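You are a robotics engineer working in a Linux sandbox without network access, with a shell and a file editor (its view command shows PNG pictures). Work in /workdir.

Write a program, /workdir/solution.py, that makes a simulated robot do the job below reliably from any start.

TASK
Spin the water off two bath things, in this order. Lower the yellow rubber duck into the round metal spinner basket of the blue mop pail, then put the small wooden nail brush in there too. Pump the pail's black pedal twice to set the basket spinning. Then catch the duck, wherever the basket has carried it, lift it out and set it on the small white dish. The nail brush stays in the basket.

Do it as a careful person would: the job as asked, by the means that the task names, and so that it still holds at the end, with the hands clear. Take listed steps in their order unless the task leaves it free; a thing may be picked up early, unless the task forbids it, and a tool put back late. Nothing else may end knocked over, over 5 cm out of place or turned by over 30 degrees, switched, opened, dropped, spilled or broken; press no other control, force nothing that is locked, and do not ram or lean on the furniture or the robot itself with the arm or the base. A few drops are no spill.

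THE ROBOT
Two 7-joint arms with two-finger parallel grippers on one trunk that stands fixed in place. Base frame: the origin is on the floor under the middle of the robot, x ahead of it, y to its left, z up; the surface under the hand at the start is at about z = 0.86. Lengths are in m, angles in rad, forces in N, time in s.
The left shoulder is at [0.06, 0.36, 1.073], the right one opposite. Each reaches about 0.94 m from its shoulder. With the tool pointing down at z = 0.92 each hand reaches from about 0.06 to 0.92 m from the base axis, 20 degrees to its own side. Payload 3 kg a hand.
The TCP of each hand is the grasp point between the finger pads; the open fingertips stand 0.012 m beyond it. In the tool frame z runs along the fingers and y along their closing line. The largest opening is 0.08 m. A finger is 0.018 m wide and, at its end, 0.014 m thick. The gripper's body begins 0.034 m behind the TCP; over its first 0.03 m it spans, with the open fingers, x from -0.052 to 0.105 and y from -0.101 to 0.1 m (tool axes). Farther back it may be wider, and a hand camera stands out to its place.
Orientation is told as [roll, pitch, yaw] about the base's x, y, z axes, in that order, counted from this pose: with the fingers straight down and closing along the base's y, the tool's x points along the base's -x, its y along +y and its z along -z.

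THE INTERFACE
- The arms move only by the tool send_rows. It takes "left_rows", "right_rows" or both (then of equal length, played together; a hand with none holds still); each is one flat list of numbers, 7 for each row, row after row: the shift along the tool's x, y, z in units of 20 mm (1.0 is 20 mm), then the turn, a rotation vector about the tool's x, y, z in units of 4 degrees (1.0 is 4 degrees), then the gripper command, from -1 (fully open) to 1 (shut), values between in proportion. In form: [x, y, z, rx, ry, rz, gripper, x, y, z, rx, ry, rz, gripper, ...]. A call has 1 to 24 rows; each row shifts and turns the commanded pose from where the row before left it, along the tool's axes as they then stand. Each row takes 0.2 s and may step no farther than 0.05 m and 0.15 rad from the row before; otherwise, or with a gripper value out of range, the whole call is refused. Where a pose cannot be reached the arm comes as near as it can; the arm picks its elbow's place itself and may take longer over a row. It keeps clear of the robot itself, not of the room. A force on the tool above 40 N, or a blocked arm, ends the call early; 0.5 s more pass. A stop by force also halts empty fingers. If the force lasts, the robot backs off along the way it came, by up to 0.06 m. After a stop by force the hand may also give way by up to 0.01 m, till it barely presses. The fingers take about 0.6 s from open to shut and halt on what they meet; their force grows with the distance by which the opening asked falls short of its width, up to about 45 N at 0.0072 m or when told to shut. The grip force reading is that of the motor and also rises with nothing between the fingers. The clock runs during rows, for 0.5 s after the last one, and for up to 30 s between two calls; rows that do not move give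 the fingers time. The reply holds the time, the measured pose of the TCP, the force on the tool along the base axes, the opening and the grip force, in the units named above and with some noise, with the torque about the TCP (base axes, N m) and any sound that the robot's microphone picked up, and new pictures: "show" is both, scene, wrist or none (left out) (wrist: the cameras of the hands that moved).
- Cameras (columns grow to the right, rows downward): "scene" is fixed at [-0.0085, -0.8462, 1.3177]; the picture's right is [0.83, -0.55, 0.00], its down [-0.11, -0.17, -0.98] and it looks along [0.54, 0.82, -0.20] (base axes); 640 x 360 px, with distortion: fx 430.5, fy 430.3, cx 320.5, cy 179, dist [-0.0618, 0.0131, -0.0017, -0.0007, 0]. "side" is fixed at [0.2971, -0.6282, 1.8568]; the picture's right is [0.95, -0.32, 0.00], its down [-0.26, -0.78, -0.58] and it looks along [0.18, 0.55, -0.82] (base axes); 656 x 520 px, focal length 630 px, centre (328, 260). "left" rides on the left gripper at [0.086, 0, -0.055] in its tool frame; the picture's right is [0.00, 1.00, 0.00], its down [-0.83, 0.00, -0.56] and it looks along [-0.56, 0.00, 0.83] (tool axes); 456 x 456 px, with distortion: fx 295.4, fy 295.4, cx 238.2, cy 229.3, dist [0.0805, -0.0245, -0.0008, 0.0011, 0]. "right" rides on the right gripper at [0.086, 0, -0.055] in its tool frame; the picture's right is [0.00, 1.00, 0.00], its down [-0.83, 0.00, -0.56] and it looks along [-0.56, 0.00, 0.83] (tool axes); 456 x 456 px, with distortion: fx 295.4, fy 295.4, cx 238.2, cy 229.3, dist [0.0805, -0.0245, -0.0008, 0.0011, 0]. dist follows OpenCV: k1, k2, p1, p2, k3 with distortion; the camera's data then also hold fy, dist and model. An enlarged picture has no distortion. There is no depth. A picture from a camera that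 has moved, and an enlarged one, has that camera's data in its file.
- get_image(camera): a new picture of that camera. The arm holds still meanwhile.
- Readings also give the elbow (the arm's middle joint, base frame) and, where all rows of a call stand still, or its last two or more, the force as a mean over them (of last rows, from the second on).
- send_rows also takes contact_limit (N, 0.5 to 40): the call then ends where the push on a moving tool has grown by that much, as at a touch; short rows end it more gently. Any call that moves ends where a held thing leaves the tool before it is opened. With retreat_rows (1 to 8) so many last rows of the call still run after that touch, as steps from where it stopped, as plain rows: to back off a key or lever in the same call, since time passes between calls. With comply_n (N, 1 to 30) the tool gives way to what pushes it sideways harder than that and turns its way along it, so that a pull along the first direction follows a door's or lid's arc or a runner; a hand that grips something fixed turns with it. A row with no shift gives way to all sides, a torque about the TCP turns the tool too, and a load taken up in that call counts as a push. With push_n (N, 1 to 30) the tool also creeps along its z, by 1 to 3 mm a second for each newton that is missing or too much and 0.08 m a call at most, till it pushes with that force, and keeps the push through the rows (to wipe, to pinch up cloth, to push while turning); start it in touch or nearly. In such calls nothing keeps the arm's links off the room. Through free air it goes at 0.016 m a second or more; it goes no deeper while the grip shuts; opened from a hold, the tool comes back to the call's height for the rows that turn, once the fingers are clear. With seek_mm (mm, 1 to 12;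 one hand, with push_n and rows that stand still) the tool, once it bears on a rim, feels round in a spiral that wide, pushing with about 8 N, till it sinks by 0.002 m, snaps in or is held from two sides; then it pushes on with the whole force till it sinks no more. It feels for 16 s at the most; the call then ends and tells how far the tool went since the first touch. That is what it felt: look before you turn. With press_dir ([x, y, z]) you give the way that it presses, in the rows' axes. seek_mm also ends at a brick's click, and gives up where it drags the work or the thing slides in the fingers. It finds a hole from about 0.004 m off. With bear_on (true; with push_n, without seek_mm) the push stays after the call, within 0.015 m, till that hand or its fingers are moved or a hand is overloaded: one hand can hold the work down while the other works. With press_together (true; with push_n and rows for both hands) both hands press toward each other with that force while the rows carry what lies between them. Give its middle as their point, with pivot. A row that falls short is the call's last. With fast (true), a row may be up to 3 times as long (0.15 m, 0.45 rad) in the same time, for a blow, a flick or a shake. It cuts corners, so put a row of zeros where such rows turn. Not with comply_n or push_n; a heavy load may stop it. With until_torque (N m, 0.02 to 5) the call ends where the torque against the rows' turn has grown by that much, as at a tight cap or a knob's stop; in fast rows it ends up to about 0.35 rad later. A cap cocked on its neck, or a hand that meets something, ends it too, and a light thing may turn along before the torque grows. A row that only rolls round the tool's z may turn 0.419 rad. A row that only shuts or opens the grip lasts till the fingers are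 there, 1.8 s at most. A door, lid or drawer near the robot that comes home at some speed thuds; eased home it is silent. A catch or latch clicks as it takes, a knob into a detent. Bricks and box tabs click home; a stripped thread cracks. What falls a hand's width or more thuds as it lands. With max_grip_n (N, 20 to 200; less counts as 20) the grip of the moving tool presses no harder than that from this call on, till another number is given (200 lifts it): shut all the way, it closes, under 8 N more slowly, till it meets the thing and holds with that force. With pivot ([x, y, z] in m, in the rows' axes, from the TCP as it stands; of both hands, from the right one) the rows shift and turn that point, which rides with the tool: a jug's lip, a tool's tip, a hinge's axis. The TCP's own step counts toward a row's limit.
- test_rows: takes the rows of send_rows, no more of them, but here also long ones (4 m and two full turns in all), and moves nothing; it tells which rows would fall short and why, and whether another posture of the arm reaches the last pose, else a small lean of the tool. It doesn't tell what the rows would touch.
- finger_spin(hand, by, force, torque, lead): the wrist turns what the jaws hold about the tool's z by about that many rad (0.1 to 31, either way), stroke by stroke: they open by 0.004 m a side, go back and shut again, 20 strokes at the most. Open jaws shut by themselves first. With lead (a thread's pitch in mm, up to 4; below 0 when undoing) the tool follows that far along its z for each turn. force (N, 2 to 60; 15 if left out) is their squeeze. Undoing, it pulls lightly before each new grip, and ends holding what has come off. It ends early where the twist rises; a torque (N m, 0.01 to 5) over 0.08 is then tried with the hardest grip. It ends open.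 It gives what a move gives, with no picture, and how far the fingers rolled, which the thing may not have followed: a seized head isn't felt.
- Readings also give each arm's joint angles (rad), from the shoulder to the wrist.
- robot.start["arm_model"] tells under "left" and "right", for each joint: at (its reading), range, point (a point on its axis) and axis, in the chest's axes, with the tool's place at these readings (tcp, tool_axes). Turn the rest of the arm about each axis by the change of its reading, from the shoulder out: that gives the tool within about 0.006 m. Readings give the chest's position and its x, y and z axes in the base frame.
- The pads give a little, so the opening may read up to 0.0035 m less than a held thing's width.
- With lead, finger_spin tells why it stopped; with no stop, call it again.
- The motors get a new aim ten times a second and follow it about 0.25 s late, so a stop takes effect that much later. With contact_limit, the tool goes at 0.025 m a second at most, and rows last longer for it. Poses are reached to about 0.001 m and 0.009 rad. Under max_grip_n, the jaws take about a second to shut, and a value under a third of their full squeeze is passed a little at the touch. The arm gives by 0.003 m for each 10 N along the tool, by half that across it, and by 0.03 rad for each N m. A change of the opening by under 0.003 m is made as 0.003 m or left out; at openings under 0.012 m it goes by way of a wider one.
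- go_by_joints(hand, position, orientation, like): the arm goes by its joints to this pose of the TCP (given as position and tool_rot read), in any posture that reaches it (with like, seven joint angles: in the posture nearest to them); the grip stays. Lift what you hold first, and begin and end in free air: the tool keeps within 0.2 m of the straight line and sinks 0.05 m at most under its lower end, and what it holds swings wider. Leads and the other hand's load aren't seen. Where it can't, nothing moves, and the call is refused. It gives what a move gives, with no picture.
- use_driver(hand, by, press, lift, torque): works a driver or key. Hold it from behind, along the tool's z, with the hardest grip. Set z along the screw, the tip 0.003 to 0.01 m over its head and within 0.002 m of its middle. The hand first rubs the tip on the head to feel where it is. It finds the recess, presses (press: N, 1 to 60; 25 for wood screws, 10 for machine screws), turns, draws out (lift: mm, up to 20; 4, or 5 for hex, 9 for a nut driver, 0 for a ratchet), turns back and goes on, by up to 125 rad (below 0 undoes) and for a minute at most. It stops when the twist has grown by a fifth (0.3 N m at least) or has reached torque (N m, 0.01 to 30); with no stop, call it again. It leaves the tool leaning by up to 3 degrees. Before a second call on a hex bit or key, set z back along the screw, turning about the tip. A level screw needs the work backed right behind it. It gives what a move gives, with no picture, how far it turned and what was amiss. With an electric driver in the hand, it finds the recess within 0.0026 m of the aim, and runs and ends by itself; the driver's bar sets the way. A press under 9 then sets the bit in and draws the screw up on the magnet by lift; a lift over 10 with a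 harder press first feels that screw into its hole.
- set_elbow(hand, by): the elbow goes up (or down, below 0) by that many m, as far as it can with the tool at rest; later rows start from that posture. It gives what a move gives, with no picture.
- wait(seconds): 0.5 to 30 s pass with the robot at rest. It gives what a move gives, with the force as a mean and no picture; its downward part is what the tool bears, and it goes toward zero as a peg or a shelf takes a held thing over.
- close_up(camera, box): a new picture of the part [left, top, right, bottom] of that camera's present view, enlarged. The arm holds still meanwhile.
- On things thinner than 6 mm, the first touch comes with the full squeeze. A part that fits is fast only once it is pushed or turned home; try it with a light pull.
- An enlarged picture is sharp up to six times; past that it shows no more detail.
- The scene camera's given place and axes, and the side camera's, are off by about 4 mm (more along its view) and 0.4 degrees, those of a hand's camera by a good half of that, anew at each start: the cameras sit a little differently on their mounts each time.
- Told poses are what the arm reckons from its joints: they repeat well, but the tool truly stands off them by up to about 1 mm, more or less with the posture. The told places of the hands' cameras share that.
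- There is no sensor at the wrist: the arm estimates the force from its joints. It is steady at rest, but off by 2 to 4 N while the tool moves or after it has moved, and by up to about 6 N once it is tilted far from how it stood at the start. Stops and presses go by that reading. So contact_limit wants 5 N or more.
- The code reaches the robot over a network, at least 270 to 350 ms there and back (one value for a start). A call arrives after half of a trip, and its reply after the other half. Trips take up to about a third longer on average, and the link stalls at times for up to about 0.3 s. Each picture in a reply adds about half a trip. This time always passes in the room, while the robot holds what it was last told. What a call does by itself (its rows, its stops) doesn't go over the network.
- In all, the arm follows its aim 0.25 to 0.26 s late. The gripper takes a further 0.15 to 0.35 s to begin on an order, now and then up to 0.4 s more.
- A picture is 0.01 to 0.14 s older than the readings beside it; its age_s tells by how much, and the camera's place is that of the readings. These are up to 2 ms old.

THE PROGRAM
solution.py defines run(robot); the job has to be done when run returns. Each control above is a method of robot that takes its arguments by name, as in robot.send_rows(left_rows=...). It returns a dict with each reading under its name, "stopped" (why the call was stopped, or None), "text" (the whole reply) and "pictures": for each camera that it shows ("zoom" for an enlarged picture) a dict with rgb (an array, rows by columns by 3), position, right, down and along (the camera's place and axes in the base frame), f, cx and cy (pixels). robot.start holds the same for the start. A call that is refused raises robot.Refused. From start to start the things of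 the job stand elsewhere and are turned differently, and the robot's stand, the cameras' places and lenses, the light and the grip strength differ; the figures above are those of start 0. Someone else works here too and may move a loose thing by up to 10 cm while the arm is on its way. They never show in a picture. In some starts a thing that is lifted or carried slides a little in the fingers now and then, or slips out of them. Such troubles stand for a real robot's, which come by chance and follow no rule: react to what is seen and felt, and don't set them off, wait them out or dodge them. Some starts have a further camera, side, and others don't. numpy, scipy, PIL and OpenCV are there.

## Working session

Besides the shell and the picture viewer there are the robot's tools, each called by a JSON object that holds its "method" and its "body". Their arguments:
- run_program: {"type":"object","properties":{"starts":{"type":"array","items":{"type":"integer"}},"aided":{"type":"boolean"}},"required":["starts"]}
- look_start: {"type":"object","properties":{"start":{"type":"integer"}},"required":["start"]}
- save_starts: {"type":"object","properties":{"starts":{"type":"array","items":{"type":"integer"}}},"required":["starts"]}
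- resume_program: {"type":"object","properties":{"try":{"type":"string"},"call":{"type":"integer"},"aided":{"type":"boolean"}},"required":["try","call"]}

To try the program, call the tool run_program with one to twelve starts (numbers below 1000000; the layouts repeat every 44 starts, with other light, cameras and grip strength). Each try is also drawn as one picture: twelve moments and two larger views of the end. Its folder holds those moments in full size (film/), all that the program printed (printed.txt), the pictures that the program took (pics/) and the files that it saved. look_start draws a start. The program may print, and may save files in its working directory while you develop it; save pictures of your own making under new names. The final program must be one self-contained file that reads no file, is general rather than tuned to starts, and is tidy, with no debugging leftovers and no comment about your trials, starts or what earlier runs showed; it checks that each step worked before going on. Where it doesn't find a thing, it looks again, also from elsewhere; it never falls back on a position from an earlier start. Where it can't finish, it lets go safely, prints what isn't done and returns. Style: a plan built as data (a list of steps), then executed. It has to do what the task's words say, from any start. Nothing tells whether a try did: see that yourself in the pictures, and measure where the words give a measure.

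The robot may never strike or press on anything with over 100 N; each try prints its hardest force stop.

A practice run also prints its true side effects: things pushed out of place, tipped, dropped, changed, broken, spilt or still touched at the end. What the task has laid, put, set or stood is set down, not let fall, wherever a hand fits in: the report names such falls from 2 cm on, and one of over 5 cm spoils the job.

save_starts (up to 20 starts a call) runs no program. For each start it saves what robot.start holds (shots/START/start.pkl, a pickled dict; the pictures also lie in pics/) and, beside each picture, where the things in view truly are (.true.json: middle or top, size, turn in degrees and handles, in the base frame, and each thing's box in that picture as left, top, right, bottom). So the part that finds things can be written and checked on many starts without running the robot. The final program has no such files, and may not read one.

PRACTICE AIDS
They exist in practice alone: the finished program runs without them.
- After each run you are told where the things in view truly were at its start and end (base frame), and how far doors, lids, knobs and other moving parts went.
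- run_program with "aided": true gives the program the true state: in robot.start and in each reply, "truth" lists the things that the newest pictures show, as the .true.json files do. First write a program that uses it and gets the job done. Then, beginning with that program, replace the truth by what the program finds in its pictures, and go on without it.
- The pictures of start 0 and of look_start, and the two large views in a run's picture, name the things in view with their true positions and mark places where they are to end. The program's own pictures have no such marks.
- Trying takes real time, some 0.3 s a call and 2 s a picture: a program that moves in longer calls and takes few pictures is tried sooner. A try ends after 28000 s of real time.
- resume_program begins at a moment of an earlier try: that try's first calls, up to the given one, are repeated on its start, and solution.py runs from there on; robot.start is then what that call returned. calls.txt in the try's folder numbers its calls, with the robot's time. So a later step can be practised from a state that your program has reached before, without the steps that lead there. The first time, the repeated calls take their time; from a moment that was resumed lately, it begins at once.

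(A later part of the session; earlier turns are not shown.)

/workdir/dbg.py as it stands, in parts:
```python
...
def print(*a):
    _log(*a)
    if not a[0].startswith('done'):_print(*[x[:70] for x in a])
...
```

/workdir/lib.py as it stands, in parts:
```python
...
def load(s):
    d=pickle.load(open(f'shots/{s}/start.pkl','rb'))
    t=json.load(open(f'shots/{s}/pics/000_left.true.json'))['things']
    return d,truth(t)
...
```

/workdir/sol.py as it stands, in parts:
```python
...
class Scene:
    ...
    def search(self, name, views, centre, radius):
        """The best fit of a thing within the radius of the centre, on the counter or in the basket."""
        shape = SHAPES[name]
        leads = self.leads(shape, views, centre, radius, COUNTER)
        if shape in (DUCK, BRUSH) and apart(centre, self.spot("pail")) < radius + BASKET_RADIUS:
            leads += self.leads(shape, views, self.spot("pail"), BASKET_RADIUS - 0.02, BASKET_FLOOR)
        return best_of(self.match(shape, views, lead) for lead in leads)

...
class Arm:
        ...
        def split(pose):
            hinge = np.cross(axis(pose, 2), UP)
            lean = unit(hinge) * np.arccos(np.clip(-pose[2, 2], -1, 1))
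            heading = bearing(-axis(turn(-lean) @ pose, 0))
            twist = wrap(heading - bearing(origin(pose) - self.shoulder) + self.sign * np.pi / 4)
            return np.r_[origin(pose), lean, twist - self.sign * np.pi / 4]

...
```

```bash
cd /workdir && sed -n 125,152p src/f_planner.py; cat lg.sh; cat pics.py; ls runs | tail -30; W=170 ./lg.sh 033_start86 | head -80
```

```text
        return self.above(pose, TRAVEL_HEIGHT - origin(pose)[2])

    def column(self, arm, pose, first, last):
        """Poses along the way of approach to a pose, from one height above it to another."""
        heights = np.linspace(first, last, int(abs(first - last) / 0.035) + 2)
        return arm.eased(self.above(pose, heights[1:]))

    def ascent(self, arm, pose):
        return self.column(arm, pose, 0, TRAVEL_HEIGHT - origin(pose)[2])

    def tightness(self, centres, radii, name):
        """A cost for balls that come close to anything but the named thing; infinite where they touch."""
        def cost(gaps, least, ample, leeway=0.0):
            """The leeway is a last resort; the hand then has to feel whether it fits."""
            gap = (gaps - radii).min(axis=1)
            return only(gap > least - leeway) + 10 * (gap < least) + (np.maximum(ample - gap, 0) / ample) ** 2

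        spoke, height = apart(centres, self.scene.spot("pail")), centres[..., 2]
        share = ramp(height, COUNTER, PAIL_RIM - 0.0035)
        wall = np.hypot(spoke - np.interp(share, [0, 1], [PAIL_FOOT, PAIL_RADIUS]) + 0.0035,
                        np.maximum(height - PAIL_RIM + 0.0035, 0)) - 0.0035
        inside, over = BASKET_RADIUS - spoke, height - BASKET_RIM
        basket = np.where(spoke < PAIL_FOOT, np.hypot(np.maximum(inside, 0), np.maximum(over, 0)), 1.0)
        total = 3 * cost(wall, 0.002, 0.02, 0.003) + cost(basket, 0.001, 0.008, 0.004)
        total += 3 * cost(self.scene.counter.room(centres), 0.004, 0.03)
        # Thin things can escape the map, and the back of the counter is where things stand.
        far_back = ramp(self.scene.counter.depth(centres) + radii, 0.3, 0.38)
        total += 2 * (far_back * (height - radii < PAIL_RIM)).max(axis=1)
#!/bin/bash
# short log of a run
cut -c1-${W:-175} runs/$1/log.txt | grep -v "TEXT.*out of reach\|search\|mount\|swivel\| look \|transfer\|lower to\|track \|NOTE pail\| pedal \| off \|in hand\|fingers (0.0[1-9]"
"""pics.py run x y z r : sheet of the pictures taken near a camera position, or pics.py run n1 n2..."""
import sys,json,glob,cv2,numpy as np
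r='runs/'+sys.argv[1]+'/pics/'
fs=sorted(glob.glob(r+'*.png'))
if len(sys.argv)==2:
    print(' '.join('%s%s(%.2f %.2f %.2f)'%(f[-12:].split('/')[-1].lstrip('s/')[:3] if 0 else f.split('/')[-1][:3],f.split('/')[-1][4],*json.load(open(f[:-4]+'.json'))['position']) for f in fs));sys.exit()
ims=[]
for n in sys.argv[2:]:
    f=glob.glob(r+'%03d_*.png'%int(n))[0];im=cv2.resize(cv2.imread(f),(456,456));cv2.putText(im,str(n),(5,25),0,0.9,(0,0,255),2);ims.append(im)
while len(ims)%3:ims.append(ims[0]*0)
cv2.imwrite('view/a.png',np.vstack([np.hstack(ims[i:i+3]) for i in range(0,len(ims),3)]))
028_start9
029_start46
029_start48
029_start49
029_start51
029_start54
029_start55
029_start56
029_start58
030_start3
030_start49
030_start54
031_start51
031_start58
032_start59
032_start60
032_start64
032_start66
032_start68
032_start70
032_start74
032_start75
033_start76
033_start77
033_start78
033_start80
033_start83
033_start85
033_start86
033_start87
  42.7 #10 NOTE dish (0.798 0.364 0.860) yaw -1 up 1.00 ERR 0.7 -1.6 score 0.65 edge 1 0.158
  55.7 #13 NOTE brush (0.698 -0.901 0.877) yaw -0 up -1.00 ERR 61.2 -1230.6 0.0 yaw 53 tilt 0 score 0.37 edge 0 0.137
done: find the things
  72.7 #16 NOTE duck (0.716 0.118 0.860) yaw -160 up 1.00 ERR -0.1 -0.4 -0.5 yaw -1 tilt 0 score 0.76 edge 0 0.137
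  72.7 #16 MOVE ('duck', 'pail') left c0.3 (0.701 0.112 0.917) head 20 lean 0.15 span 0.63 tw 1.5 op 0.071 aside None held [-0.024 -0.     0.054] 3.3s
lower the duck into the basket: the duck is no longer where it was; trying again
 112.4 #24 NOTE duck (0.762 0.059 0.860) yaw -152 up 1.00 ERR 0.2 1.0 -0.5 yaw 1 tilt 0 score 0.60 edge 0 0.137
 112.4 #24 MOVE ('duck', 'pail') left c0.7 (0.746 0.053 0.917) head -107 lean 0.30 span 0.66 tw -0.7 op 0.077 aside left held [0.027 0.014 0.052] 3.0s
 139.9 #29  fingers (0.0,) 0.0465 17.9
 141.9 #30  setting left c0.7 (0.743 0.153 0.918) head -30 lean 0.30 span 0.57 tw 0.5 op 0.062 aside left thing [0.013 0.318 0.   ]
 141.9 #30  haul 12:d0.15,r0.31,z0.96 0.0s
 145.8 #31  setting left c0.4 (0.743 0.153 0.918) head -30 lean 0.30 span 0.57 tw 0.5 op 0.062 aside left thing [0.013 0.318 0.   ]
 145.8 #31  haul 2:d0.15,r0.31,z0.96 0.0s
 150.8 #34   STOP stopped in row 2 (left hand): the held thing left the tool; the commanded pose is now the measured one
lower the duck into the basket: the duck slipped out of the fingers; trying again
 165.9 #39 NOTE duck (0.787 0.190 0.894) yaw -89 up -0.00 ERR 1.5 0.9 8.0 yaw -8 tilt 119 score 0.50 edge 0 0.137
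 165.9 #39 MOVE ('duck', 'pail') left c3.8 (0.808 0.205 0.915) head -104 lean 0.30 span 0.68 tw -0.8 op 0.071 aside None held [-0.024 -0.017  0.014] 1.3s
 190.6 #44  fingers (0.0,) 0.0408 17.5
 192.7 #45  setting left c9.8 (0.761 -0.126 1.047) head 180 lean 0.60 span 0.69 tw -1.6 op 0.054 aside None thing [0.02  0.039 0.155]
 192.7 #45  haul 16:d0.17,r0.27,z0.97 25:d0.16,r0.03,z1.19 0.2s
 204.3 #48  setting left c9.6 (0.761 -0.137 1.047) head 180 lean 0.60 span 0.70 tw -1.6 op 0.054 aside None thing [0.02  0.029 0.156]
 204.3 #48  haul 5:d0.16,r0.02,z1.19 0.0s
 240.2 #59 NOTE duck (0.757 -0.126 1.012) yaw 170 up -0.00 ERR -2.4 -2.0 7.0 yaw -14 tilt 113 score 0.27 edge 0 0.139
done: lower the duck into the basket
 252.0 #61 NOTE brush (0.698 -0.902 0.877) yaw -179 up -1.00 ERR 61.4 -1231.7 0.0 yaw 54 tilt 0 score 0.39 edge 0 0.139
 252.0 #61 MOVE ('brush', 'pail') right c1.8 (0.673 -0.902 0.883) head -14 lean 0.45 span 0.66 tw -0.2 op 0.064 aside None held [-0.02   0.003  0.016] 3.5s
 276.2 #65   STOP stopped in row 4 (right hand): the force on the tool changed by as much as was asked; the commanded pose now l
put the brush into the basket: the hand met something on its way down; trying again
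 287.0 #68 NOTE brush (0.698 -0.900 0.877) yaw -0 up -1.00 ERR 61.4 -1230.0 0.0 yaw 53 tilt 0 score 0.37 edge 0 0.139
 287.0 #68 MOVE ('brush', 'pail') right c4.9 (0.673 -0.900 0.883) head -15 lean 0.45 span 0.66 tw -0.2 op 0.064 aside None held [-0.02   0.003  0.016] 3.4s
 312.0 #72   STOP stopped in row 4 (right hand): the force on the tool changed by as much as was asked; the commanded pose now l
put the brush into the basket: the hand met something on its way down; trying again
 322.1 #75 NOTE brush (0.698 -0.900 0.877) yaw -1 up -1.00 ERR 61.4 -1230.3 0.0 yaw 52 tilt 0 score 0.36 edge 0 0.139
 322.1 #75 MOVE ('brush', 'pail') right c7.9 (0.673 -0.900 0.883) head -1 lean 0.45 span 0.67 tw 0.1 op 0.058 aside None held [-0.02   0.     0.016] 3.7s
put the brush into the basket: the brush is no longer where it was; trying again
 357.3 #82 NOTE brush (0.698 -0.899 0.877) yaw 176 up -1.00 ERR 61.3 -1229.2 0.0 yaw 49 tilt 0 score 0.37 edge 0 0.139
 357.3 #82 MOVE ('brush', 'pail') right c7.5 (0.673 -0.898 0.883) head -4 lean 0.45 span 0.66 tw -0.0 op 0.058 aside None held [-0.02   0.     0.016] 3.1s
 382.2 #86   STOP stopped in row 3 (right hand): the force on the tool changed by as much as was asked; the commanded pose now l
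put the brush into the basket: the brush is no longer where it was; trying again
 393.7 #89 NOTE brush (0.699 -0.900 0.877) yaw -0 up -1.00 ERR 62.1 -1230.4 0.0 yaw 53 tilt 0 score 0.37 edge 0 0.139
 393.7 #89 MOVE ('brush', 'pail') right c7.7 (0.674 -0.900 0.883) head -0 lean 0.45 span 0.67 tw 0.1 op 0.058 aside None held [-0.02  -0.     0.016] 3.4s
put the brush into the basket: the brush is no longer where it was; trying again
 429.0 #96 NOTE brush (0.699 -0.900 0.877) yaw 0 up -1.00 ERR 61.7 -1230.4 0.0 yaw 53 tilt 0 score 0.36 edge 0 0.139
 429.0 #96 MOVE ('brush', 'pail') right c7.7 (0.674 -0.900 0.883) head 0 lean 0.45 span 0.67 tw 0.1 op 0.058 aside None held [-0.02   0.     0.016] 3.7s
put the brush into the basket: the brush is no longer where it was; trying again
 465.1 #103 NOTE brush (0.699 -0.900 0.877) yaw -1 up -1.00 ERR 61.6 -1230.1 0.0 yaw 52 tilt 0 score 0.36 edge 0 0.139
 465.1 #103 MOVE ('brush', 'pail') right c7.6 (0.674 -0.900 0.883) head -1 lean 0.45 span 0.67 tw 0.1 op 0.058 aside None held [-0.02   0.     0.016] 3.6s
put the brush into the basket: the brush is no longer where it was; trying again
 500.8 #110 NOTE brush (0.698 -0.900 0.877) yaw -0 up -1.00 ERR 61.5 -1230.0 0.0 yaw 53 tilt 0 score 0.36 edge 0 0.139
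 500.8 #110 MOVE ('brush', 'pail') right c7.6 (0.673 -0.900 0.883) head -0 lean 0.45 span 0.67 tw 0.1 op 0.058 aside None held [-0.02  -0.     0.016] 3.6s
put the brush into the basket: the brush is no longer where it was; trying again
 536.9 #117 NOTE brush (0.698 -0.900 0.877) yaw -0 up -1.00 ERR 61.4 -1230.5 0.0 yaw 53 tilt 0 score 0.36 edge 0 0.139
 536.9 #117 MOVE ('brush', 'pail') right c7.7 (0.673 -0.900 0.883) head -0 lean 0.45 span 0.67 tw 0.1 op 0.058 aside None held [-0.02   0.     0.016] 3.6s
put the brush into the basket: the brush is no longer where it was; trying again
 572.8 #124 NOTE brush (0.699 -0.900 0.877) yaw -1 up -1.00 ERR 62.0 -1230.0 0.0 yaw 52 tilt 0 score 0.38 edge 0 0.139
 572.8 #124 MOVE ('brush', 'pail') right c7.6 (0.674 -0.900 0.883) head -1 lean 0.45 span 0.67 tw 0.1 op 0.058 aside None held [-0.02   0.     0.016] 3.2s
put the brush into the basket: the brush is no longer where it was; trying again
 608.5 #131 NOTE brush (0.699 -0.900 0.877) yaw -1 up -1.00 ERR 62.3 -1230.2 0.0 yaw 52 tilt 0 score 0.37 edge 0 0.139
 608.5 #131 MOVE ('brush', 'pail') right c7.6 (0.674 -0.900 0.883) head -1 lean 0.45 span 0.67 tw 0.1 op 0.058 aside None held [-0.02   0.     0.016] 3.0s
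put the brush into the basket: the brush is no longer where it was; trying again
 644.7 #138 NOTE brush (0.698 -0.899 0.877) yaw 176 up -1.00 ERR 61.0 -1229.3 0.0 yaw 49 tilt 0 score 0.37 edge 0 0.139
 644.7 #138 MOVE ('brush', 'pail') right c7.2 (0.673 -0.898 0.883) head -4 lean 0.45 span 0.66 tw -0.0 op 0.058 aside None held [-0.02  -0.     0.016] 3.4s
 670.4 #142   STOP stopped in row 4 (right hand): the force on the tool changed by as much as was asked; the commanded pose now l
put the brush into the basket: the brush is no longer where it was; trying again
stopped: too many attempts went wrong
not done: put the brush into the basket
not done: set the duck on the dish
not done: leave the brush in the basket
 676.9 #144 END cpu 107 spin 1.4
```

```bash
cd /workdir && sed -n 1,45p runs/033_start86/log.txt | cut -c1-170; python3 pics.py 033_start86 | cut -c1-900; ls runs/033_start86 runs/033_start86/film
```

```text
   0.0 #0  search 0.73 pail (0.726 -0.153 0.860) yaw -0 up 1.00 ERR -3.9 -2.9 4 views 0.2s
   0.0 #0  look [ 0.73 -0.15  0.98] left c0.9 (0.610 -0.086 1.190) head -30 lean 0.41 span 0.61 tw 0.9 op 0.080
   7.7 #2  search 0.56 pail (0.726 -0.149 0.859) yaw 0 up 1.00 ERR -3.6 1.2 1 views 0.0s
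   7.7 #2  look [ 0.73 -0.15  0.98] left c1.5 (0.692 -0.019 1.190) head -75 lean 0.41 span 0.66 tw 0.0 op 0.080
  11.0 #3 NOTE pail (0.727 -0.148 0.858) yaw 0 up 1.00 ERR -2.7 1.9 score 0.68 edge 1 0.158
  11.0 #3  pedal 0.34 pedal (0.727 -0.150 0.860) yaw -90 up 1.00 ERR yaw -0.0
  11.0 #3  look [ 0.73 -0.36  0.96] right c1.4 (0.722 -0.365 1.190) head -0 lean 0.12 span 0.69 tw -0.8 op 0.080
  22.6 #6   mount [ 0.   0.9 -1.9] [ 1.5 -0.1  1.3] 1 216 0.0s
  22.6 #6  look [ 0.73 -0.36  0.96] right c0.2 (0.727 -0.369 1.190) head 90 lean 0.12 span 0.66 tw 0.8 op 0.080
  27.0 #7   mount [ 2.5  0.9 -1.8] [ 3.1  0.7 -0.3] 3 496 0.0s
  27.0 #7  pedal 0.43 pedal (0.727 -0.149 0.860) yaw -90 up 1.00 ERR yaw 0.5
  27.0 #7  search 0.67 pail (0.727 -0.148 0.858) yaw 0 up 1.00 ERR -2.8 2.0 2 views 0.1s
  27.0 #7 NOTE pail (0.727 -0.148 0.858) yaw 0 up 1.00 ERR -2.7 1.9 score 0.56 edge 1 0.158
  27.0 #7 NOTE pedal (0.727 -0.149 0.860) yaw -90 up 1.00 ERR yaw 0.5 score 0.43 edge 1 0.158
  27.0 #7  search 0.50 dish (0.793 0.363 0.860) yaw -0 up 1.00 ERR -3.7 -3.4 4 views 0.2s
  27.0 #7  look [0.79 0.36 0.88] right c1.1 (0.627 0.196 1.190) head 45 lean 0.41 span 0.69 tw -0.8 op 0.080
  32.1 #8   mount [ 2.5  0.9 -1.8] [ 3.1  0.7 -0.3] 3 496 0.0s
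  32.1 #8  search 0.62 dish (0.798 0.366 0.860) yaw -0 up 1.00 ERR 1.3 0.4 1 views 0.0s
  32.1 #8  look [0.8  0.37 0.88] left c1.7 (0.746 0.419 1.190) head -45 lean 0.03 span 0.68 tw -0.1 op 0.080
  42.7 #10   mount [ 0.8  2.3 -2.4] [-4.7 -1.6 -2.5] 1 40 0.0s
  42.7 #10 NOTE dish (0.798 0.364 0.860) yaw -1 up 1.00 ERR 0.7 -1.6 score 0.65 edge 1 0.158
  42.7 #10  search 0.66 brush (0.712 -0.928 0.877) yaw -46 up 1.00 ERR 75.4 -1258.0 -0.0 yaw 7 tilt 0 4 views 1.3s
  42.7 #10  look [ 0.71 -0.93  0.88] right c1.9 (0.612 -0.828 1.190) head -45 lean 0.21 span 0.67 tw -0.9 op 0.080
  52.1 #12   mount [ 2.5  0.9 -1.8] [ 3.1  0.7 -0.3] 3 496 0.0s
  52.1 #12  search 0.29 brush (0.700 -0.904 0.877) yaw -1 up -1.00 ERR 62.6 -1233.6 0.0 yaw 52 tilt 0 1 views 0.1s
  52.1 #12  look [ 0.7  -0.9   0.88] right c1.2 (0.558 -0.904 1.190) head -0 lean 0.21 span 0.69 tw 0.0 op 0.080
  55.7 #13   mount [ 2.4  0.8 -1.7] [2.9 0.5 0.4] 4 879 0.0s
  55.7 #13 NOTE brush (0.698 -0.901 0.877) yaw -0 up -1.00 ERR 61.2 -1230.6 0.0 yaw 53 tilt 0 score 0.37 edge 0 0.137
done: find the things
  55.7 #13  search 0.52 duck (0.717 0.116 0.860) yaw -156 up 1.00 ERR 0.7 -2.0 -0.5 yaw 3 tilt 0 4 views 4.4s
  55.7 #13  look [0.72 0.12 0.88] right c0.6 (0.617 0.016 1.190) head 45 lean 0.21 span 0.62 tw -0.6 op 0.080
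  68.3 #15   mount [ 3.   1.2 -3.3] [ 3.  -0.1 -0.9] 6 974 0.0s
  68.3 #15  search 0.67 duck (0.716 0.117 0.860) yaw -155 up 1.00 ERR 0.1 -0.6 -0.5 yaw 4 tilt 0 1 views 0.5s
  68.3 #15  look [0.72 0.12 0.88] right c1.1 (0.579 0.154 1.190) head -15 lean 0.21 span 0.70 tw -1.8 op 0.080
  72.7 #16   mount [ 3.1  1.  -3.5] [ 2.7 -0.7  0.1] 8 1426 0.0s
  72.7 #16 NOTE duck (0.716 0.118 0.860) yaw -160 up 1.00 ERR -0.1 -0.4 -0.5 yaw -1 tilt 0 score 0.76 edge 0 0.137
  72.7 #16   transfer ('duck', 'pail') [] 2.5 left c0.3 (0.701 0.112 0.917) head 20 lean 0.15 span 0.63 tw 1.5 op 0.071 > left c2.3 (0.698 -0.131 1.036) head 150 lean 0.1
  72.7 #16 MOVE ('duck', 'pail') left c0.3 (0.701 0.112 0.917) head 20 lean 0.15 span 0.63 tw 1.5 op 0.071 aside None held [-0.024 -0.     0.054] 3.3s
  83.4 #17   off right [ 0.1 -0.8 -2.9] 0.007 span 0.471 tw -0.79 [0.031, -0.752, -0.536, 2.178, -0.353, 1.639, 0.379] [1.3, 0.3, 1.0]
  83.4 #17  look [0.73 0.35 0.86] left c0.0 (0.699 0.352 1.190) head -0 lean 0.12 span 0.67 tw 0.8 op 0.080
  87.0 #18   mount [ 1.3  0.8 -5.2] [-5.3 -0.9 -2.7] 3 751 0.0s
  91.2 #20   TEXT left hand out of reach, approached as far as the arm can: row 1
 100.3 #21  lower to 0.070 left 0.0002
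 100.3 #21  track 0.02 duck (0.737 0.099 0.860) yaw -161 up 1.00 ERR -15.0 27.8 -0.5 yaw -8 tilt 0
lower the duck into the basket: the duck is no longer where it was; trying again
000l(0.42 0.19 1.39) 000r(0.51 -0.20 1.35) 000s(-0.79 1.58 1.73) 000s(0.85 -0.80 2.10) 002l(0.52 -0.04 1.21) 004l(0.67 0.08 1.20) 008r(0.64 -0.37 1.25) 010r(0.73 -0.45 1.25) 011r(0.56 0.12 1.20) 015l(0.69 0.48 1.24) 018r(0.55 -0.76 1.23) 019r(0.46 -0.90 1.23) 023r(0.55 -0.05 1.22) 024r(0.49 0.18 1.23) 028l(0.62 0.35 1.25) 032l(0.63 0.09 1.05) 035l(0.74 0.22 1.25) 037l(0.81 0.05 1.26) 041l(0.77 0.15 1.01) 043l(0.77 0.15 0.94) 046l(0.77 0.15 0.97) 047l(0.66 0.21 0.99) 051l(0.66 0.20 0.96) 055l(0.64 0.20 1.25) 058l(0.86 0.20 1.26) 061l(0.82 0.27 1.06) 063l(0.82 0.27 0.99) 065l(0.82 0.27 1.01) 070l(0.78 -0.13 1.28) 073l(0.80 -0.14 1.16) 079l(0.61 -0.03 1.22) 083r(0.73 -0.23 1.25) 085r(0.47 -0.84 1.22) 086r(0.64 -0.67 1.23) 090r(0.58 -0.88 0.96) 091r(0.58 -0.88 0.90) 094r(0.46 -0.90 1.22) 095r(0.70 -0.56 1.21) 099r(0.58 -0.87 0.96) 100r(0.58 -0.88 0.90) 103r(0.46 -0.90 1.23) 104r(0.64 -0.67 1
runs/033_start86:
calls.txt
film
film.png
log.txt
pics
printed.txt
solution.py

runs/033_start86/film:
00_0s.png
01_32s.png
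02_67s.png
03_90s.png
04_132s.png
05_165s.png
06_214s.png
07_276s.png
08_350s.png
09_429s.png
10_546s.png
11_677s.png
```

```bash
cd /workdir && python3 pics.py 033_start86 18 19 90 47 51 55
```

```text
(no output)
```

View /workdir/view/a.png

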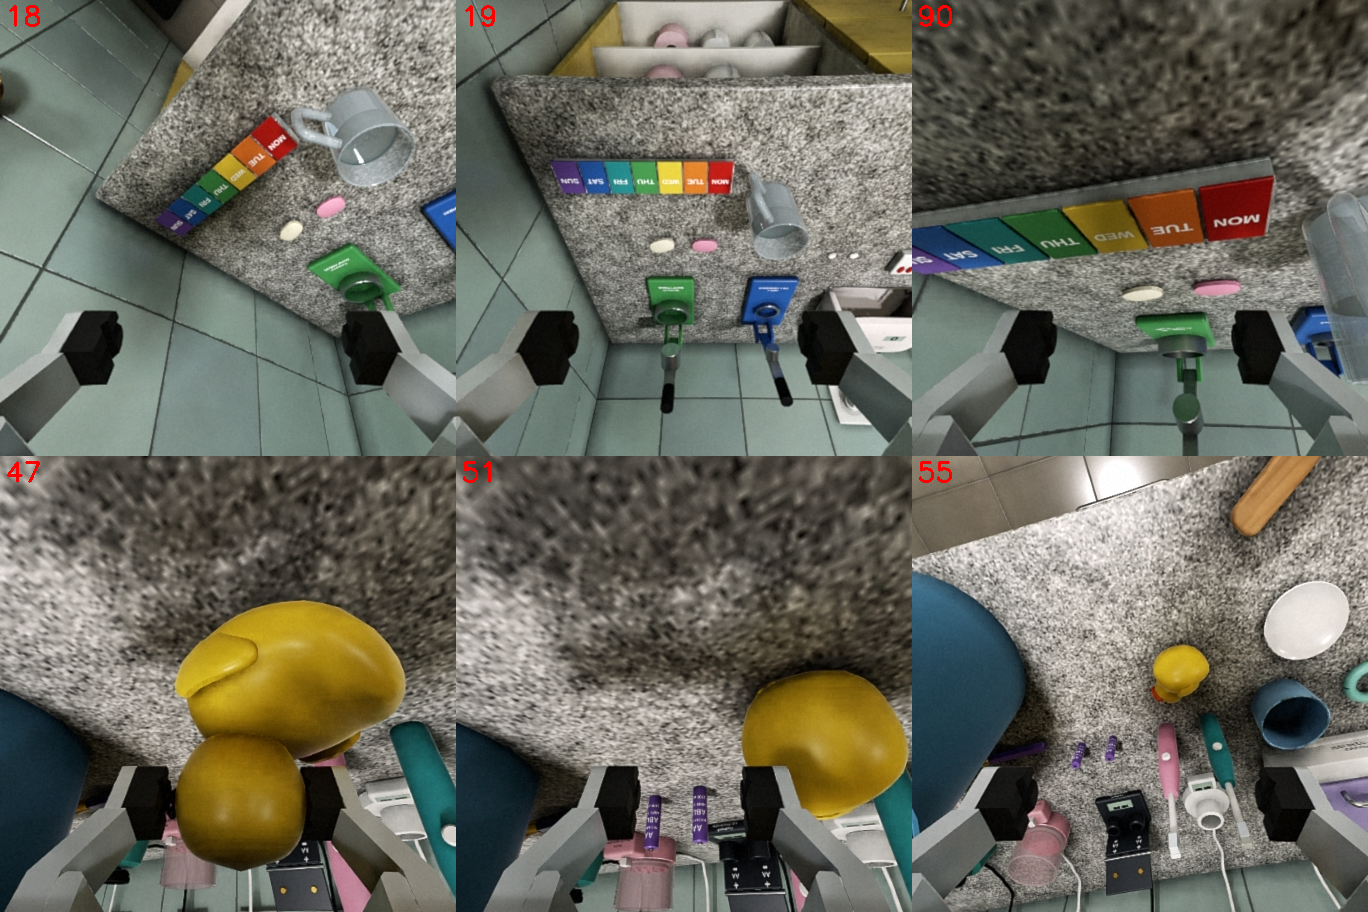

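```bash
cd /workdir && cat > t43.py <<'E'
import glob,re,collections,numpy as np
S=collections.defaultdict(list)
for f in sorted(glob.glob('runs/0[23]*_start*/log.txt')):
    for l in open(f):
        m=re.search(r'NOTE (\w+) \(([-\d. ]+)\) yaw \S+ up (\S+) ERR (\S+) (\S+)(.*)score ([\d.]+)',l)
        if m and m[1] in('duck','brush','dish'):
            z=float(m[2].split()[2]);e=np.hypot(float(m[4]),float(m[5]))
            S[m[1],'basket' if z>0.95 else 'counter','ok' if e<15 else 'BAD'].append((float(m[7]),f[5:-8],float(m[3])))
for k,v in sorted(S.items()):
    v.sort();a=np.array([x[0] for x in v])
    print(k,len(v),np.percentile(a,[0,2,10,50,100]).round(2),v[:7] if k[2]=='ok' else sorted({x[1] for x in v}))
E
python3 t43.py; cat t12.py; cat lib.py; ls shots | wc -l
```

```text
('brush', 'basket', 'BAD') 4 [0.33 0.33 0.33 0.38 0.44] ['028_start23', '029_start49']
('brush', 'basket', 'ok') 144 [0.2  0.26 0.29 0.43 0.73] [(0.2, '028_start23', -1.0), (0.22, '033_start85', 0.0), (0.25, '027_start0', -1.0), (0.26, '032_start59', -0.0), (0.27, '028_start9', -0.0), (0.27, '029_start48', 1.0), (0.27, '029_start48', 1.0)]
('brush', 'counter', 'BAD') 13 [0.36 0.36 0.36 0.37 0.39] ['033_start86']
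('brush', 'counter', 'ok') 96 [0.29 0.36 0.5  0.68 0.86] [(0.29, '028_start35', 1.0), (0.34, '026_start35', 1.0), (0.36, '033_start83', 1.0), (0.41, '029_start51', 1.0), (0.44, '027_start0', 1.0), (0.44, '029_start58', 1.0), (0.45, '029_start51', 1.0)]
('dish', 'counter', 'ok') 46 [0.29 0.32 0.5  0.64 0.91] [(0.29, '032_start64', 1.0), (0.32, '029_start46', 1.0), (0.37, '028_start3', 1.0), (0.5, '028_start25', 1.0), (0.5, '028_start35', 1.0), (0.51, '027_start13', 1.0), (0.52, '029_start46', 1.0)]
('duck', 'basket', 'BAD') 3 [0.13 0.13 0.13 0.14 0.16] ['027_start0']
('duck', 'basket', 'ok') 206 [0.24 0.24 0.32 0.44 0.64] [(0.24, '026_start35', 0.0), (0.24, '026_start35', 0.0), (0.24, '026_start35', 0.0), (0.24, '026_start35', 0.0), (0.24, '026_start35', 0.0), (0.24, '026_start35', 1.0), (0.25, '026_start35', 0.0)]
('duck', 'counter', 'ok') 110 [0.45 0.49 0.52 0.59 0.81] [(0.45, '033_start83', 1.0), (0.48, '027_start35', 1.0), (0.49, '026_start35', 1.0), (0.49, '027_start13', 1.0), (0.49, '030_start54', 1.0), (0.5, '029_start48', 1.0), (0.5, '033_start76', 1.0)]
import sys,time,os,lib
from sol import *
class R:pass
starts=[int(x) for x in sys.argv[1:]] or sorted(int(x) for x in os.listdir('shots'))
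for s in starts:
    d,t=lib.load(s);t0=time.time()
    if s%2:del d['pictures']['side']
    r=R();r.start=d;job=Job(r);sc=job.scene;views=job.start_views
    ax=np.array(t['pedal']['axis']);b=np.array(t['basket']['top'])
    out=f'{s:2d} edge {np.degrees(bearing(sc.counter.inward)-bearing(ax)):4.0f} {sc.counter.depth(b):.3f}'
    for name,key in(('pail','basket'),('dish','dish'),('brush','brush'),('duck','duck')):
        tp=np.array(t[key]['top' if name=='pail' else 'centre'])
        f=sc.search(name,views,np.array([0.4,0,0]) if name=='pail' else sc.spot('pail'),0.9);pose=f.pose
        if pose is None:out+=f' | {name} none';continue
        if f.likely:sc.note(name,pose)
        out+=f' | {name} {f.score:.2f} {apart(origin(pose),tp)*1e3:6.1f}'
    f=sc.search_pedal(views);out+=f' | pedal {f.score:.2f} {np.degrees(wrap(bearing(axis(f.pose,0))-bearing(ax)+np.pi/2)):.1f}'
    print(out,f'{time.time()-t0:.1f}s',flush=True)
import pickle,json,cv2,numpy as np
def load(s):
    d=pickle.load(open(f'shots/{s}/start.pkl','rb'))
    t=json.load(open(f'shots/{s}/pics/000_left.true.json'))['things']
    return d,truth(t)
def truth(t):
    def g(n,k):
        l=[x for x in t if x['name']==n and k in x]
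        return l[0] if l else None
    return dict(duck=g('rubber duck','yaw'),brush=g('nail brush','yaw'),dish=g('tablet dish','yaw'),basket=g('mop spinner basket','top'),pedal=g('mop pail pedal','pivot'),spin=g('mop spinner basket','now'))
def loadpic(path):
    c=json.load(open(path[:-4]+'.json'))
    c={k:(np.array(v) if isinstance(v,list) else v) for k,v in c.items()}
    c['rgb']=cv2.imread(path)[:,:,::-1].copy()
    return c
def proj(c,P):
    P=np.asarray(P,float)-c['position']
    z=P@c['along'];x=P@c['right']/z;y=P@c['down']/z
    k1,k2,p1,p2,k3=c.get('dist',np.zeros(5)) if c.get('dist') is not None else np.zeros(5)
    r2=x*x+y*y;g=1+r2*(k1+r2*(k2+r2*k3))
    xd=x*g+2*p1*x*y+p2*(r2+2*x*x);yd=y*g+p1*(r2+2*y*y)+2*p2*x*y
    return np.stack([c['cx']+c['f']*xd,c['cy']+c.get('fy',c['f'])*yd],-1)
def rays(c,uv):
    uv=np.asarray(uv,float)
    xd=(uv[...,0]-c['cx'])/c['f'];yd=(uv[...,1]-c['cy'])/c.get('fy',c['f'])
    k1,k2,p1,p2,k3=c.get('dist',np.zeros(5)) if c.get('dist') is not None else np.zeros(5)
    x,y=xd,yd
    for _ in range(8):
        r2=x*x+y*y;g=1+r2*(k1+r2*(k2+r2*k3))
        x=(xd-2*p1*x*y-p2*(r2+2*x*x))/g;y=(yd-p1*(r2+2*y*y)-2*p2*x*y)/g
    d=x[...,None]*c['right']+y[...,None]*c['down']+c['along']
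    return d/np.linalg.norm(d,axis=-1,keepdims=True)
def circle(c,r,z,n=90):
    a=np.linspace(0,2*np.pi,n,endpoint=False)
    return np.stack([c[0]+r*np.cos(a),c[1]+r*np.sin(a),np.full(n,z)],1)
def crop(c,P,half,k,marks=()):
    u=proj(c,P);x0=int(u[0]-half);y0=int(u[1]-half)
    M=np.array([[k,0,-k*x0+(k-1)/2],[0,k,-k*y0+(k-1)/2]],float)
    im=cv2.warpAffine(c['rgb'][:,:,::-1],M,(int(2*half*k),int(2*half*k)),flags=cv2.INTER_CUBIC)
    for pts,col in marks:
        for q in np.atleast_2d(proj(c,pts)):
            q=M[:,:2]@q+M[:,2]
            cv2.circle(im,(int(round(q[0])),int(round(q[1]))),1,col,-1)
    return im
50
```

```bash
cd /workdir && python3 t12.py 2>&1 | cut -c1-150; cat > t44.py <<'E'
import lib,os,numpy as np
for s in sorted(int(x) for x in os.listdir('shots')):
    d,t=lib.load(s)
    ax=np.array(t['pedal']['axis']);b=np.array(t['basket']['top']);al=np.cross([0,0,1],ax)
    print(s,' '.join('%s (%.2f %.2f)'%(k,(np.array(t[k]['centre'])-b)@ax,(np.array(t[k]['centre'])-b)@al) for k in('duck','brush','dish')),end=' | ' if s%2==0 else '\n')
E
python3 t44.py
```

```text
 0 edge    6 0.129 | pail 0.63    1.0 | dish 0.55    0.1 | brush 0.58    0.9 | duck 0.43    0.8 | pedal 0.32 0.0 7.3s
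 1 edge    0 0.130 | pail 0.65    3.7 | dish 0.37    5.8 | brush 0.38    6.5 | duck 0.55    3.2 | pedal 0.46 0.9 6.0s
 2 edge    1 0.116 | pail 0.90    3.1 | dish 0.57    1.8 | brush 0.77    1.2 | duck 0.58    0.7 | pedal 0.32 -0.1 7.0s
 3 edge    0 0.140 | pail 0.66    4.1 | dish 0.56    7.0 | brush 0.65    5.8 | duck 0.54    6.2 | pedal 0.36 0.2 5.3s
 4 edge    1 0.135 | pail 0.72    3.6 | dish 0.57    3.6 | brush 0.70    1.9 | duck 0.50    2.9 | pedal 0.49 0.7 7.1s
 5 edge    0 0.130 | pail 0.80    2.8 | dish 0.42    1.6 | brush 0.83    4.5 | duck 0.56    5.0 | pedal 0.47 0.5 5.3s
 6 edge    1 0.127 | pail 0.59    1.2 | dish 0.44    4.6 | brush 0.59    3.2 | duck 0.45    1.7 | pedal 0.39 -0.4 6.7s
 7 edge   -4 0.125 | pail 0.71    3.2 | dish 0.44    0.3 | brush 0.65    5.0 | duck 0.40    1.9 | pedal 0.32 -0.4 3.7s
 8 edge    0 0.140 | pail 0.69    1.8 | dish 0.58    1.1 | brush 0.75    2.3 | duck 0.55    0.5 | pedal 0.36 0.5 7.2s
 9 edge    1 0.128 | pail 0.77    1.9 | dish 0.46    6.3 | brush 0.65    2.1 | duck 0.49    2.8 | pedal 0.41 0.7 5.4s
10 edge    0 0.120 | pail 0.59    3.1 | dish 0.46    7.4 | brush 0.72    7.0 | duck 0.42    3.4 | pedal 0.50 -0.1 6.6s
11 edge    1 0.130 | pail 0.75    2.6 | dish 0.54    1.5 | brush 0.73    2.7 | duck 0.56    2.3 | pedal 0.45 0.9 6.6s
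12 edge    1 0.128 | pail 0.70    6.4 | dish 0.33    6.8 | brush 0.66    5.7 | duck 0.54    4.8 | pedal 0.29 -0.3 8.0s
13 edge    0 0.130 | pail 0.72    2.8 | dish 0.63    1.7 | brush 0.70    0.6 | duck 0.47    0.5 | pedal 0.49 0.1 4.2s
14 edge    0 0.130 | pail 0.71    3.6 | dish 0.57    8.7 | brush 0.68    7.8 | duck 0.45    2.6 | pedal 0.62 0.4 5.8s
15 edge   -1 0.133 | pail 0.62    0.8 | dish 0.52    6.0 | brush 0.77    2.7 | duck 0.61    3.0 | pedal 0.39 0.6 5.1s
16 edge    0 -0.030 | pail 0.64    0.9 | dish 0.35    2.2 | brush 0.74    7.5 | duck 0.50    2.6 | pedal 0.39 0.1 6.1s
17 edge    0 0.157 | pail 0.79    1.1 | dish 0.63    4.3 | brush 0.79    2.5 | duck 0.58    2.1 | pedal 0.36 -0.4 6.0s
18 edge   -1 0.152 | pail 0.69    2.8 | dish 0.57    3.2 | brush 0.66    2.8 | duck 0.56    4.2 | pedal 0.38 0.6 9.3s
19 edge    0 0.130 | pail 0.73    6.6 | dish 0.64    5.0 | brush 0.55    7.3 | duck 0.48    4.5 | pedal 0.48 1.0 5.2s
20 edge    0 0.140 | pail 0.72    1.3 | dish 0.68    0.2 | brush 0.70    2.5 | duck 0.44    1.9 | pedal 0.46 0.4 7.5s
21 edge    4 0.098 | pail 0.43   13.9 | dish 0.34    3.1 | brush 0.44  960.0 | duck 0.38    1.4 | pedal 0.30 0.8 4.5s
22 edge    0 0.120 | pail 0.67    0.9 | dish 0.59    1.8 | brush 0.77    2.4 | duck 0.46    3.1 | pedal 0.52 0.3 6.2s
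23 edge    1 0.128 | pail 0.77    3.5 | dish 0.48    7.4 | brush 0.44    3.0 | duck 0.44    4.6 | pedal 0.49 0.6 4.3s
24 edge    0 0.110 | pail 0.63    2.8 | dish 0.48    2.2 | brush 0.74    1.9 | duck 0.56    2.2 | pedal 0.41 0.6 5.9s
25 edge   -1 0.152 | pail 0.70    1.9 | dish 0.67    1.8 | brush 0.70    3.1 | duck 0.57    3.1 | pedal 0.27 0.8 5.8s
26 edge    1 0.128 | pail 0.74    1.2 | dish 0.50    1.9 | brush 0.74    1.7 | duck 0.63    2.3 | pedal 0.49 0.0 7.5s
27 edge   42 -0.059 | pail 0.71    1.2 | dish 0.40    4.6 | brush 0.19  225.9 | duck 0.08  518.8 | pedal 0.41 0.4 5.3s
28 edge    0 0.120 | pail 0.80    3.9 | dish 0.58    1.9 | brush 0.58    5.7 | duck 0.55    0.5 | pedal 0.43 0.5 7.5s
29 edge   -5 0.122 | pail 0.70    6.7 | dish 0.61   25.0 | brush 0.68   16.4 | duck 0.55    2.7 | pedal 0.29 3.6 6.3s
30 edge    1 0.127 | pail 0.59    2.2 | dish 0.36    6.1 | brush 0.52    8.4 | duck 0.40    0.5 | pedal 0.41 0.1 7.4s
31 edge    1 0.129 | pail 0.69    4.2 | dish 0.38    5.2 | brush 0.71    2.2 | duck 0.58    2.6 | pedal 0.47 0.7 5.4s
32 edge    0 0.140 | pail 0.77    2.5 | dish 0.58    2.5 | brush 0.82    1.4 | duck 0.60    1.1 | pedal 0.37 -0.3 7.7s
33 edge    1 0.124 | pail 0.86    3.7 | dish 0.55    5.3 | brush 0.77    3.6 | duck 0.51    3.9 | pedal 0.46 0.8 3.4s
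34 edge   -1 0.136 | pail 0.61    4.1 | dish 0.38    4.3 | brush 0.47    2.9 | duck 0.41    4.1 | pedal 0.29 -0.2 8.1s
35 edge  -22 0.345 | pail 0.70    6.0 | dish 0.45    6.0 | brush 0.48   11.0 | duck 0.40    6.5 | pedal 0.36 0.0 3.0s
36 edge    0 0.130 | pail 0.68    2.6 | dish 0.67    0.5 | brush 0.78    1.6 | duck 0.65    0.7 | pedal 0.46 0.9 7.4s
37 edge  -23 0.341 | pail 0.72    0.6 | dish 0.64    3.9 | brush 0.54    6.8 | duck 0.70    3.6 | pedal 0.49 0.1 3.9s
38 edge    0 0.120 | pail 0.67    4.4 | dish 0.45    3.9 | brush 0.71    2.5 | duck 0.50    3.1 | pedal 0.29 0.3 6.6s
39 edge    1 0.127 | pail 0.77    2.0 | dish 0.42    1.1 | brush 0.87    6.0 | duck 0.57    1.5 | pedal 0.43 0.2 6.2s
40 edge   -1 0.154 | pail 0.83    3.0 | dish 0.66    2.4 | brush 0.75    0.9 | duck 0.54    3.7 | pedal 0.63 -0.8 5.9s
41 edge    0 0.130 | pail 0.75    2.4 | dish 0.59    3.2 | brush 0.55    0.9 | duck 0.55    3.4 | pedal 0.43 0.3 5.1s
42 edge    1 0.134 | pail 0.71    2.8 | dish 0.52    1.2 | brush 0.60    1.4 | duck 0.53    0.7 | pedal 0.43 -0.0 7.7s
43 edge   -1 0.133 | pail 0.75    1.1 | dish 0.47    1.7 | brush 0.72    2.6 | duck 0.41    2.3 | pedal 0.41 0.2 5.4s
44 edge    0 0.130 | pail 0.54    2.3 | dish 0.37    4.1 | brush 0.43    1.9 | duck 0.35    2.3 | pedal 0.46 0.8 6.0s
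45 edge    0 0.120 | pail 0.71    3.5 | dish 0.49    2.3 | brush 0.64    1.5 | duck 0.57    2.4 | pedal 0.40 -0.2 6.3s
46 edge   -4 0.157 | pail 0.86    3.4 | dish 0.55    1.3 | brush 0.70    2.8 | duck 0.53    1.9 | pedal 0.47 0.0 8.8s
47 edge    0 0.140 | pail 0.70    2.6 | dish 0.60    4.4 | brush 0.70    3.5 | duck 0.46    3.3 | pedal 0.47 0.3 5.9s
61 edge    0 0.143 | pail 0.73    3.8 | dish 0.64    6.0 | brush 0.61    6.3 | duck 0.58    4.6 | pedal 0.30 -0.7 5.2s
62 edge   -0 0.136 | pail 0.63    2.8 | dish 0.55    1.7 | brush 0.70    3.3 | duck 0.56    3.2 | pedal 0.35 -0.7 9.0s
0 duck (-0.09 0.21) brush (-0.07 0.34) dish (0.05 0.58) | 1 duck (-0.09 0.33) brush (0.04 0.50) dish (0.07 0.62)
2 duck (-0.01 0.24) brush (-0.10 0.20) dish (-0.04 0.45) | 3 duck (0.00 0.32) brush (-0.10 0.41) dish (0.00 0.56)
4 duck (0.07 0.22) brush (-0.09 0.28) dish (0.03 0.52) | 5 duck (0.09 0.26) brush (-0.09 0.44) dish (0.00 0.62)
6 duck (-0.10 0.24) brush (0.00 0.19) dish (-0.08 0.47) | 7 duck (0.06 0.22) brush (-0.09 0.21) dish (0.05 0.58)
8 duck (0.07 0.41) brush (-0.09 0.40) dish (0.05 0.59) | 9 duck (0.05 0.26) brush (-0.01 0.49) dish (-0.01 0.63)
10 duck (0.07 0.32) brush (0.07 0.19) dish (-0.07 0.59) | 11 duck (0.02 0.32) brush (0.04 0.21) dish (0.04 0.59)
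12 duck (0.03 0.28) brush (-0.10 0.43) dish (0.02 0.46) | 13 duck (0.12 0.27) brush (-0.05 0.24) dish (-0.02 0.43)
14 duck (0.06 0.21) brush (-0.10 0.27) dish (-0.07 0.52) | 15 duck (-0.08 0.31) brush (-0.04 0.19) dish (-0.04 0.51)
16 duck (0.03 0.31) brush (-0.03 0.20) dish (0.05 0.53) | 17 duck (0.09 0.22) brush (-0.06 0.36) dish (-0.06 0.51)
18 duck (0.08 0.32) brush (-0.04 0.26) dish (-0.03 0.49) | 19 duck (0.01 0.21) brush (0.06 0.49) dish (0.09 0.35)
20 duck (0.06 0.23) brush (-0.07 0.24) dish (-0.03 0.65) | 21 duck (0.00 0.41) brush (-0.07 0.23) dish (0.04 0.55)
22 duck (0.07 0.20) brush (-0.10 0.44) dish (0.02 0.48) | 23 duck (0.10 0.32) brush (-0.07 0.23) dish (-0.07 0.41)
24 duck (-0.04 0.31) brush (0.02 0.21) dish (-0.05 0.63) | 25 duck (0.08 0.34) brush (-0.10 0.28) dish (-0.08 0.43)
26 duck (0.07 0.31) brush (-0.09 0.21) dish (0.06 0.56) | 27 duck (0.05 0.36) brush (-0.06 0.46) dish (-0.01 0.60)
28 duck (-0.09 0.45) brush (-0.08 0.18) dish (0.01 0.57) | 29 duck (-0.04 0.21) brush (-0.07 0.51) dish (-0.05 0.66)
30 duck (-0.05 0.42) brush (0.02 0.31) dish (0.04 0.58) | 31 duck (0.07 0.27) brush (-0.06 0.24) dish (0.02 0.59)
32 duck (0.07 0.26) brush (-0.04 0.23) dish (0.06 0.56) | 33 duck (0.10 0.27) brush (-0.07 0.24) dish (0.06 0.43)
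34 duck (-0.05 0.22) brush (0.02 0.33) dish (0.02 0.64) | 35 duck (0.07 0.21) brush (-0.08 0.27) dish (-0.03 0.49)
36 duck (-0.03 0.46) brush (-0.01 0.21) dish (-0.06 0.31) | 37 duck (-0.08 0.30) brush (-0.02 0.20) dish (-0.01 0.44)
38 duck (0.07 0.28) brush (-0.06 0.32) dish (-0.01 0.58) | 39 duck (0.10 0.24) brush (-0.01 0.32) dish (0.05 0.63)
40 duck (0.06 0.23) brush (-0.04 0.21) dish (-0.06 0.50) | 41 duck (0.02 0.30) brush (-0.08 0.42) dish (0.06 0.47)
42 duck (-0.01 0.27) brush (-0.09 0.48) dish (0.07 0.52) | 43 duck (0.02 0.41) brush (-0.09 0.24) dish (-0.05 0.56)
44 duck (-0.09 0.21) brush (-0.07 0.34) dish (0.05 0.58) | 45 duck (-0.09 0.33) brush (0.04 0.50) dish (0.07 0.62)
46 duck (-0.01 0.24) brush (-0.10 0.20) dish (-0.04 0.45) | 47 duck (0.00 0.32) brush (-0.10 0.41) dish (0.00 0.56)
61 duck (0.09 0.22) brush (-0.06 0.36) dish (-0.06 0.51)
62 duck (0.08 0.32) brush (-0.04 0.26) dish (-0.03 0.49) | 
```

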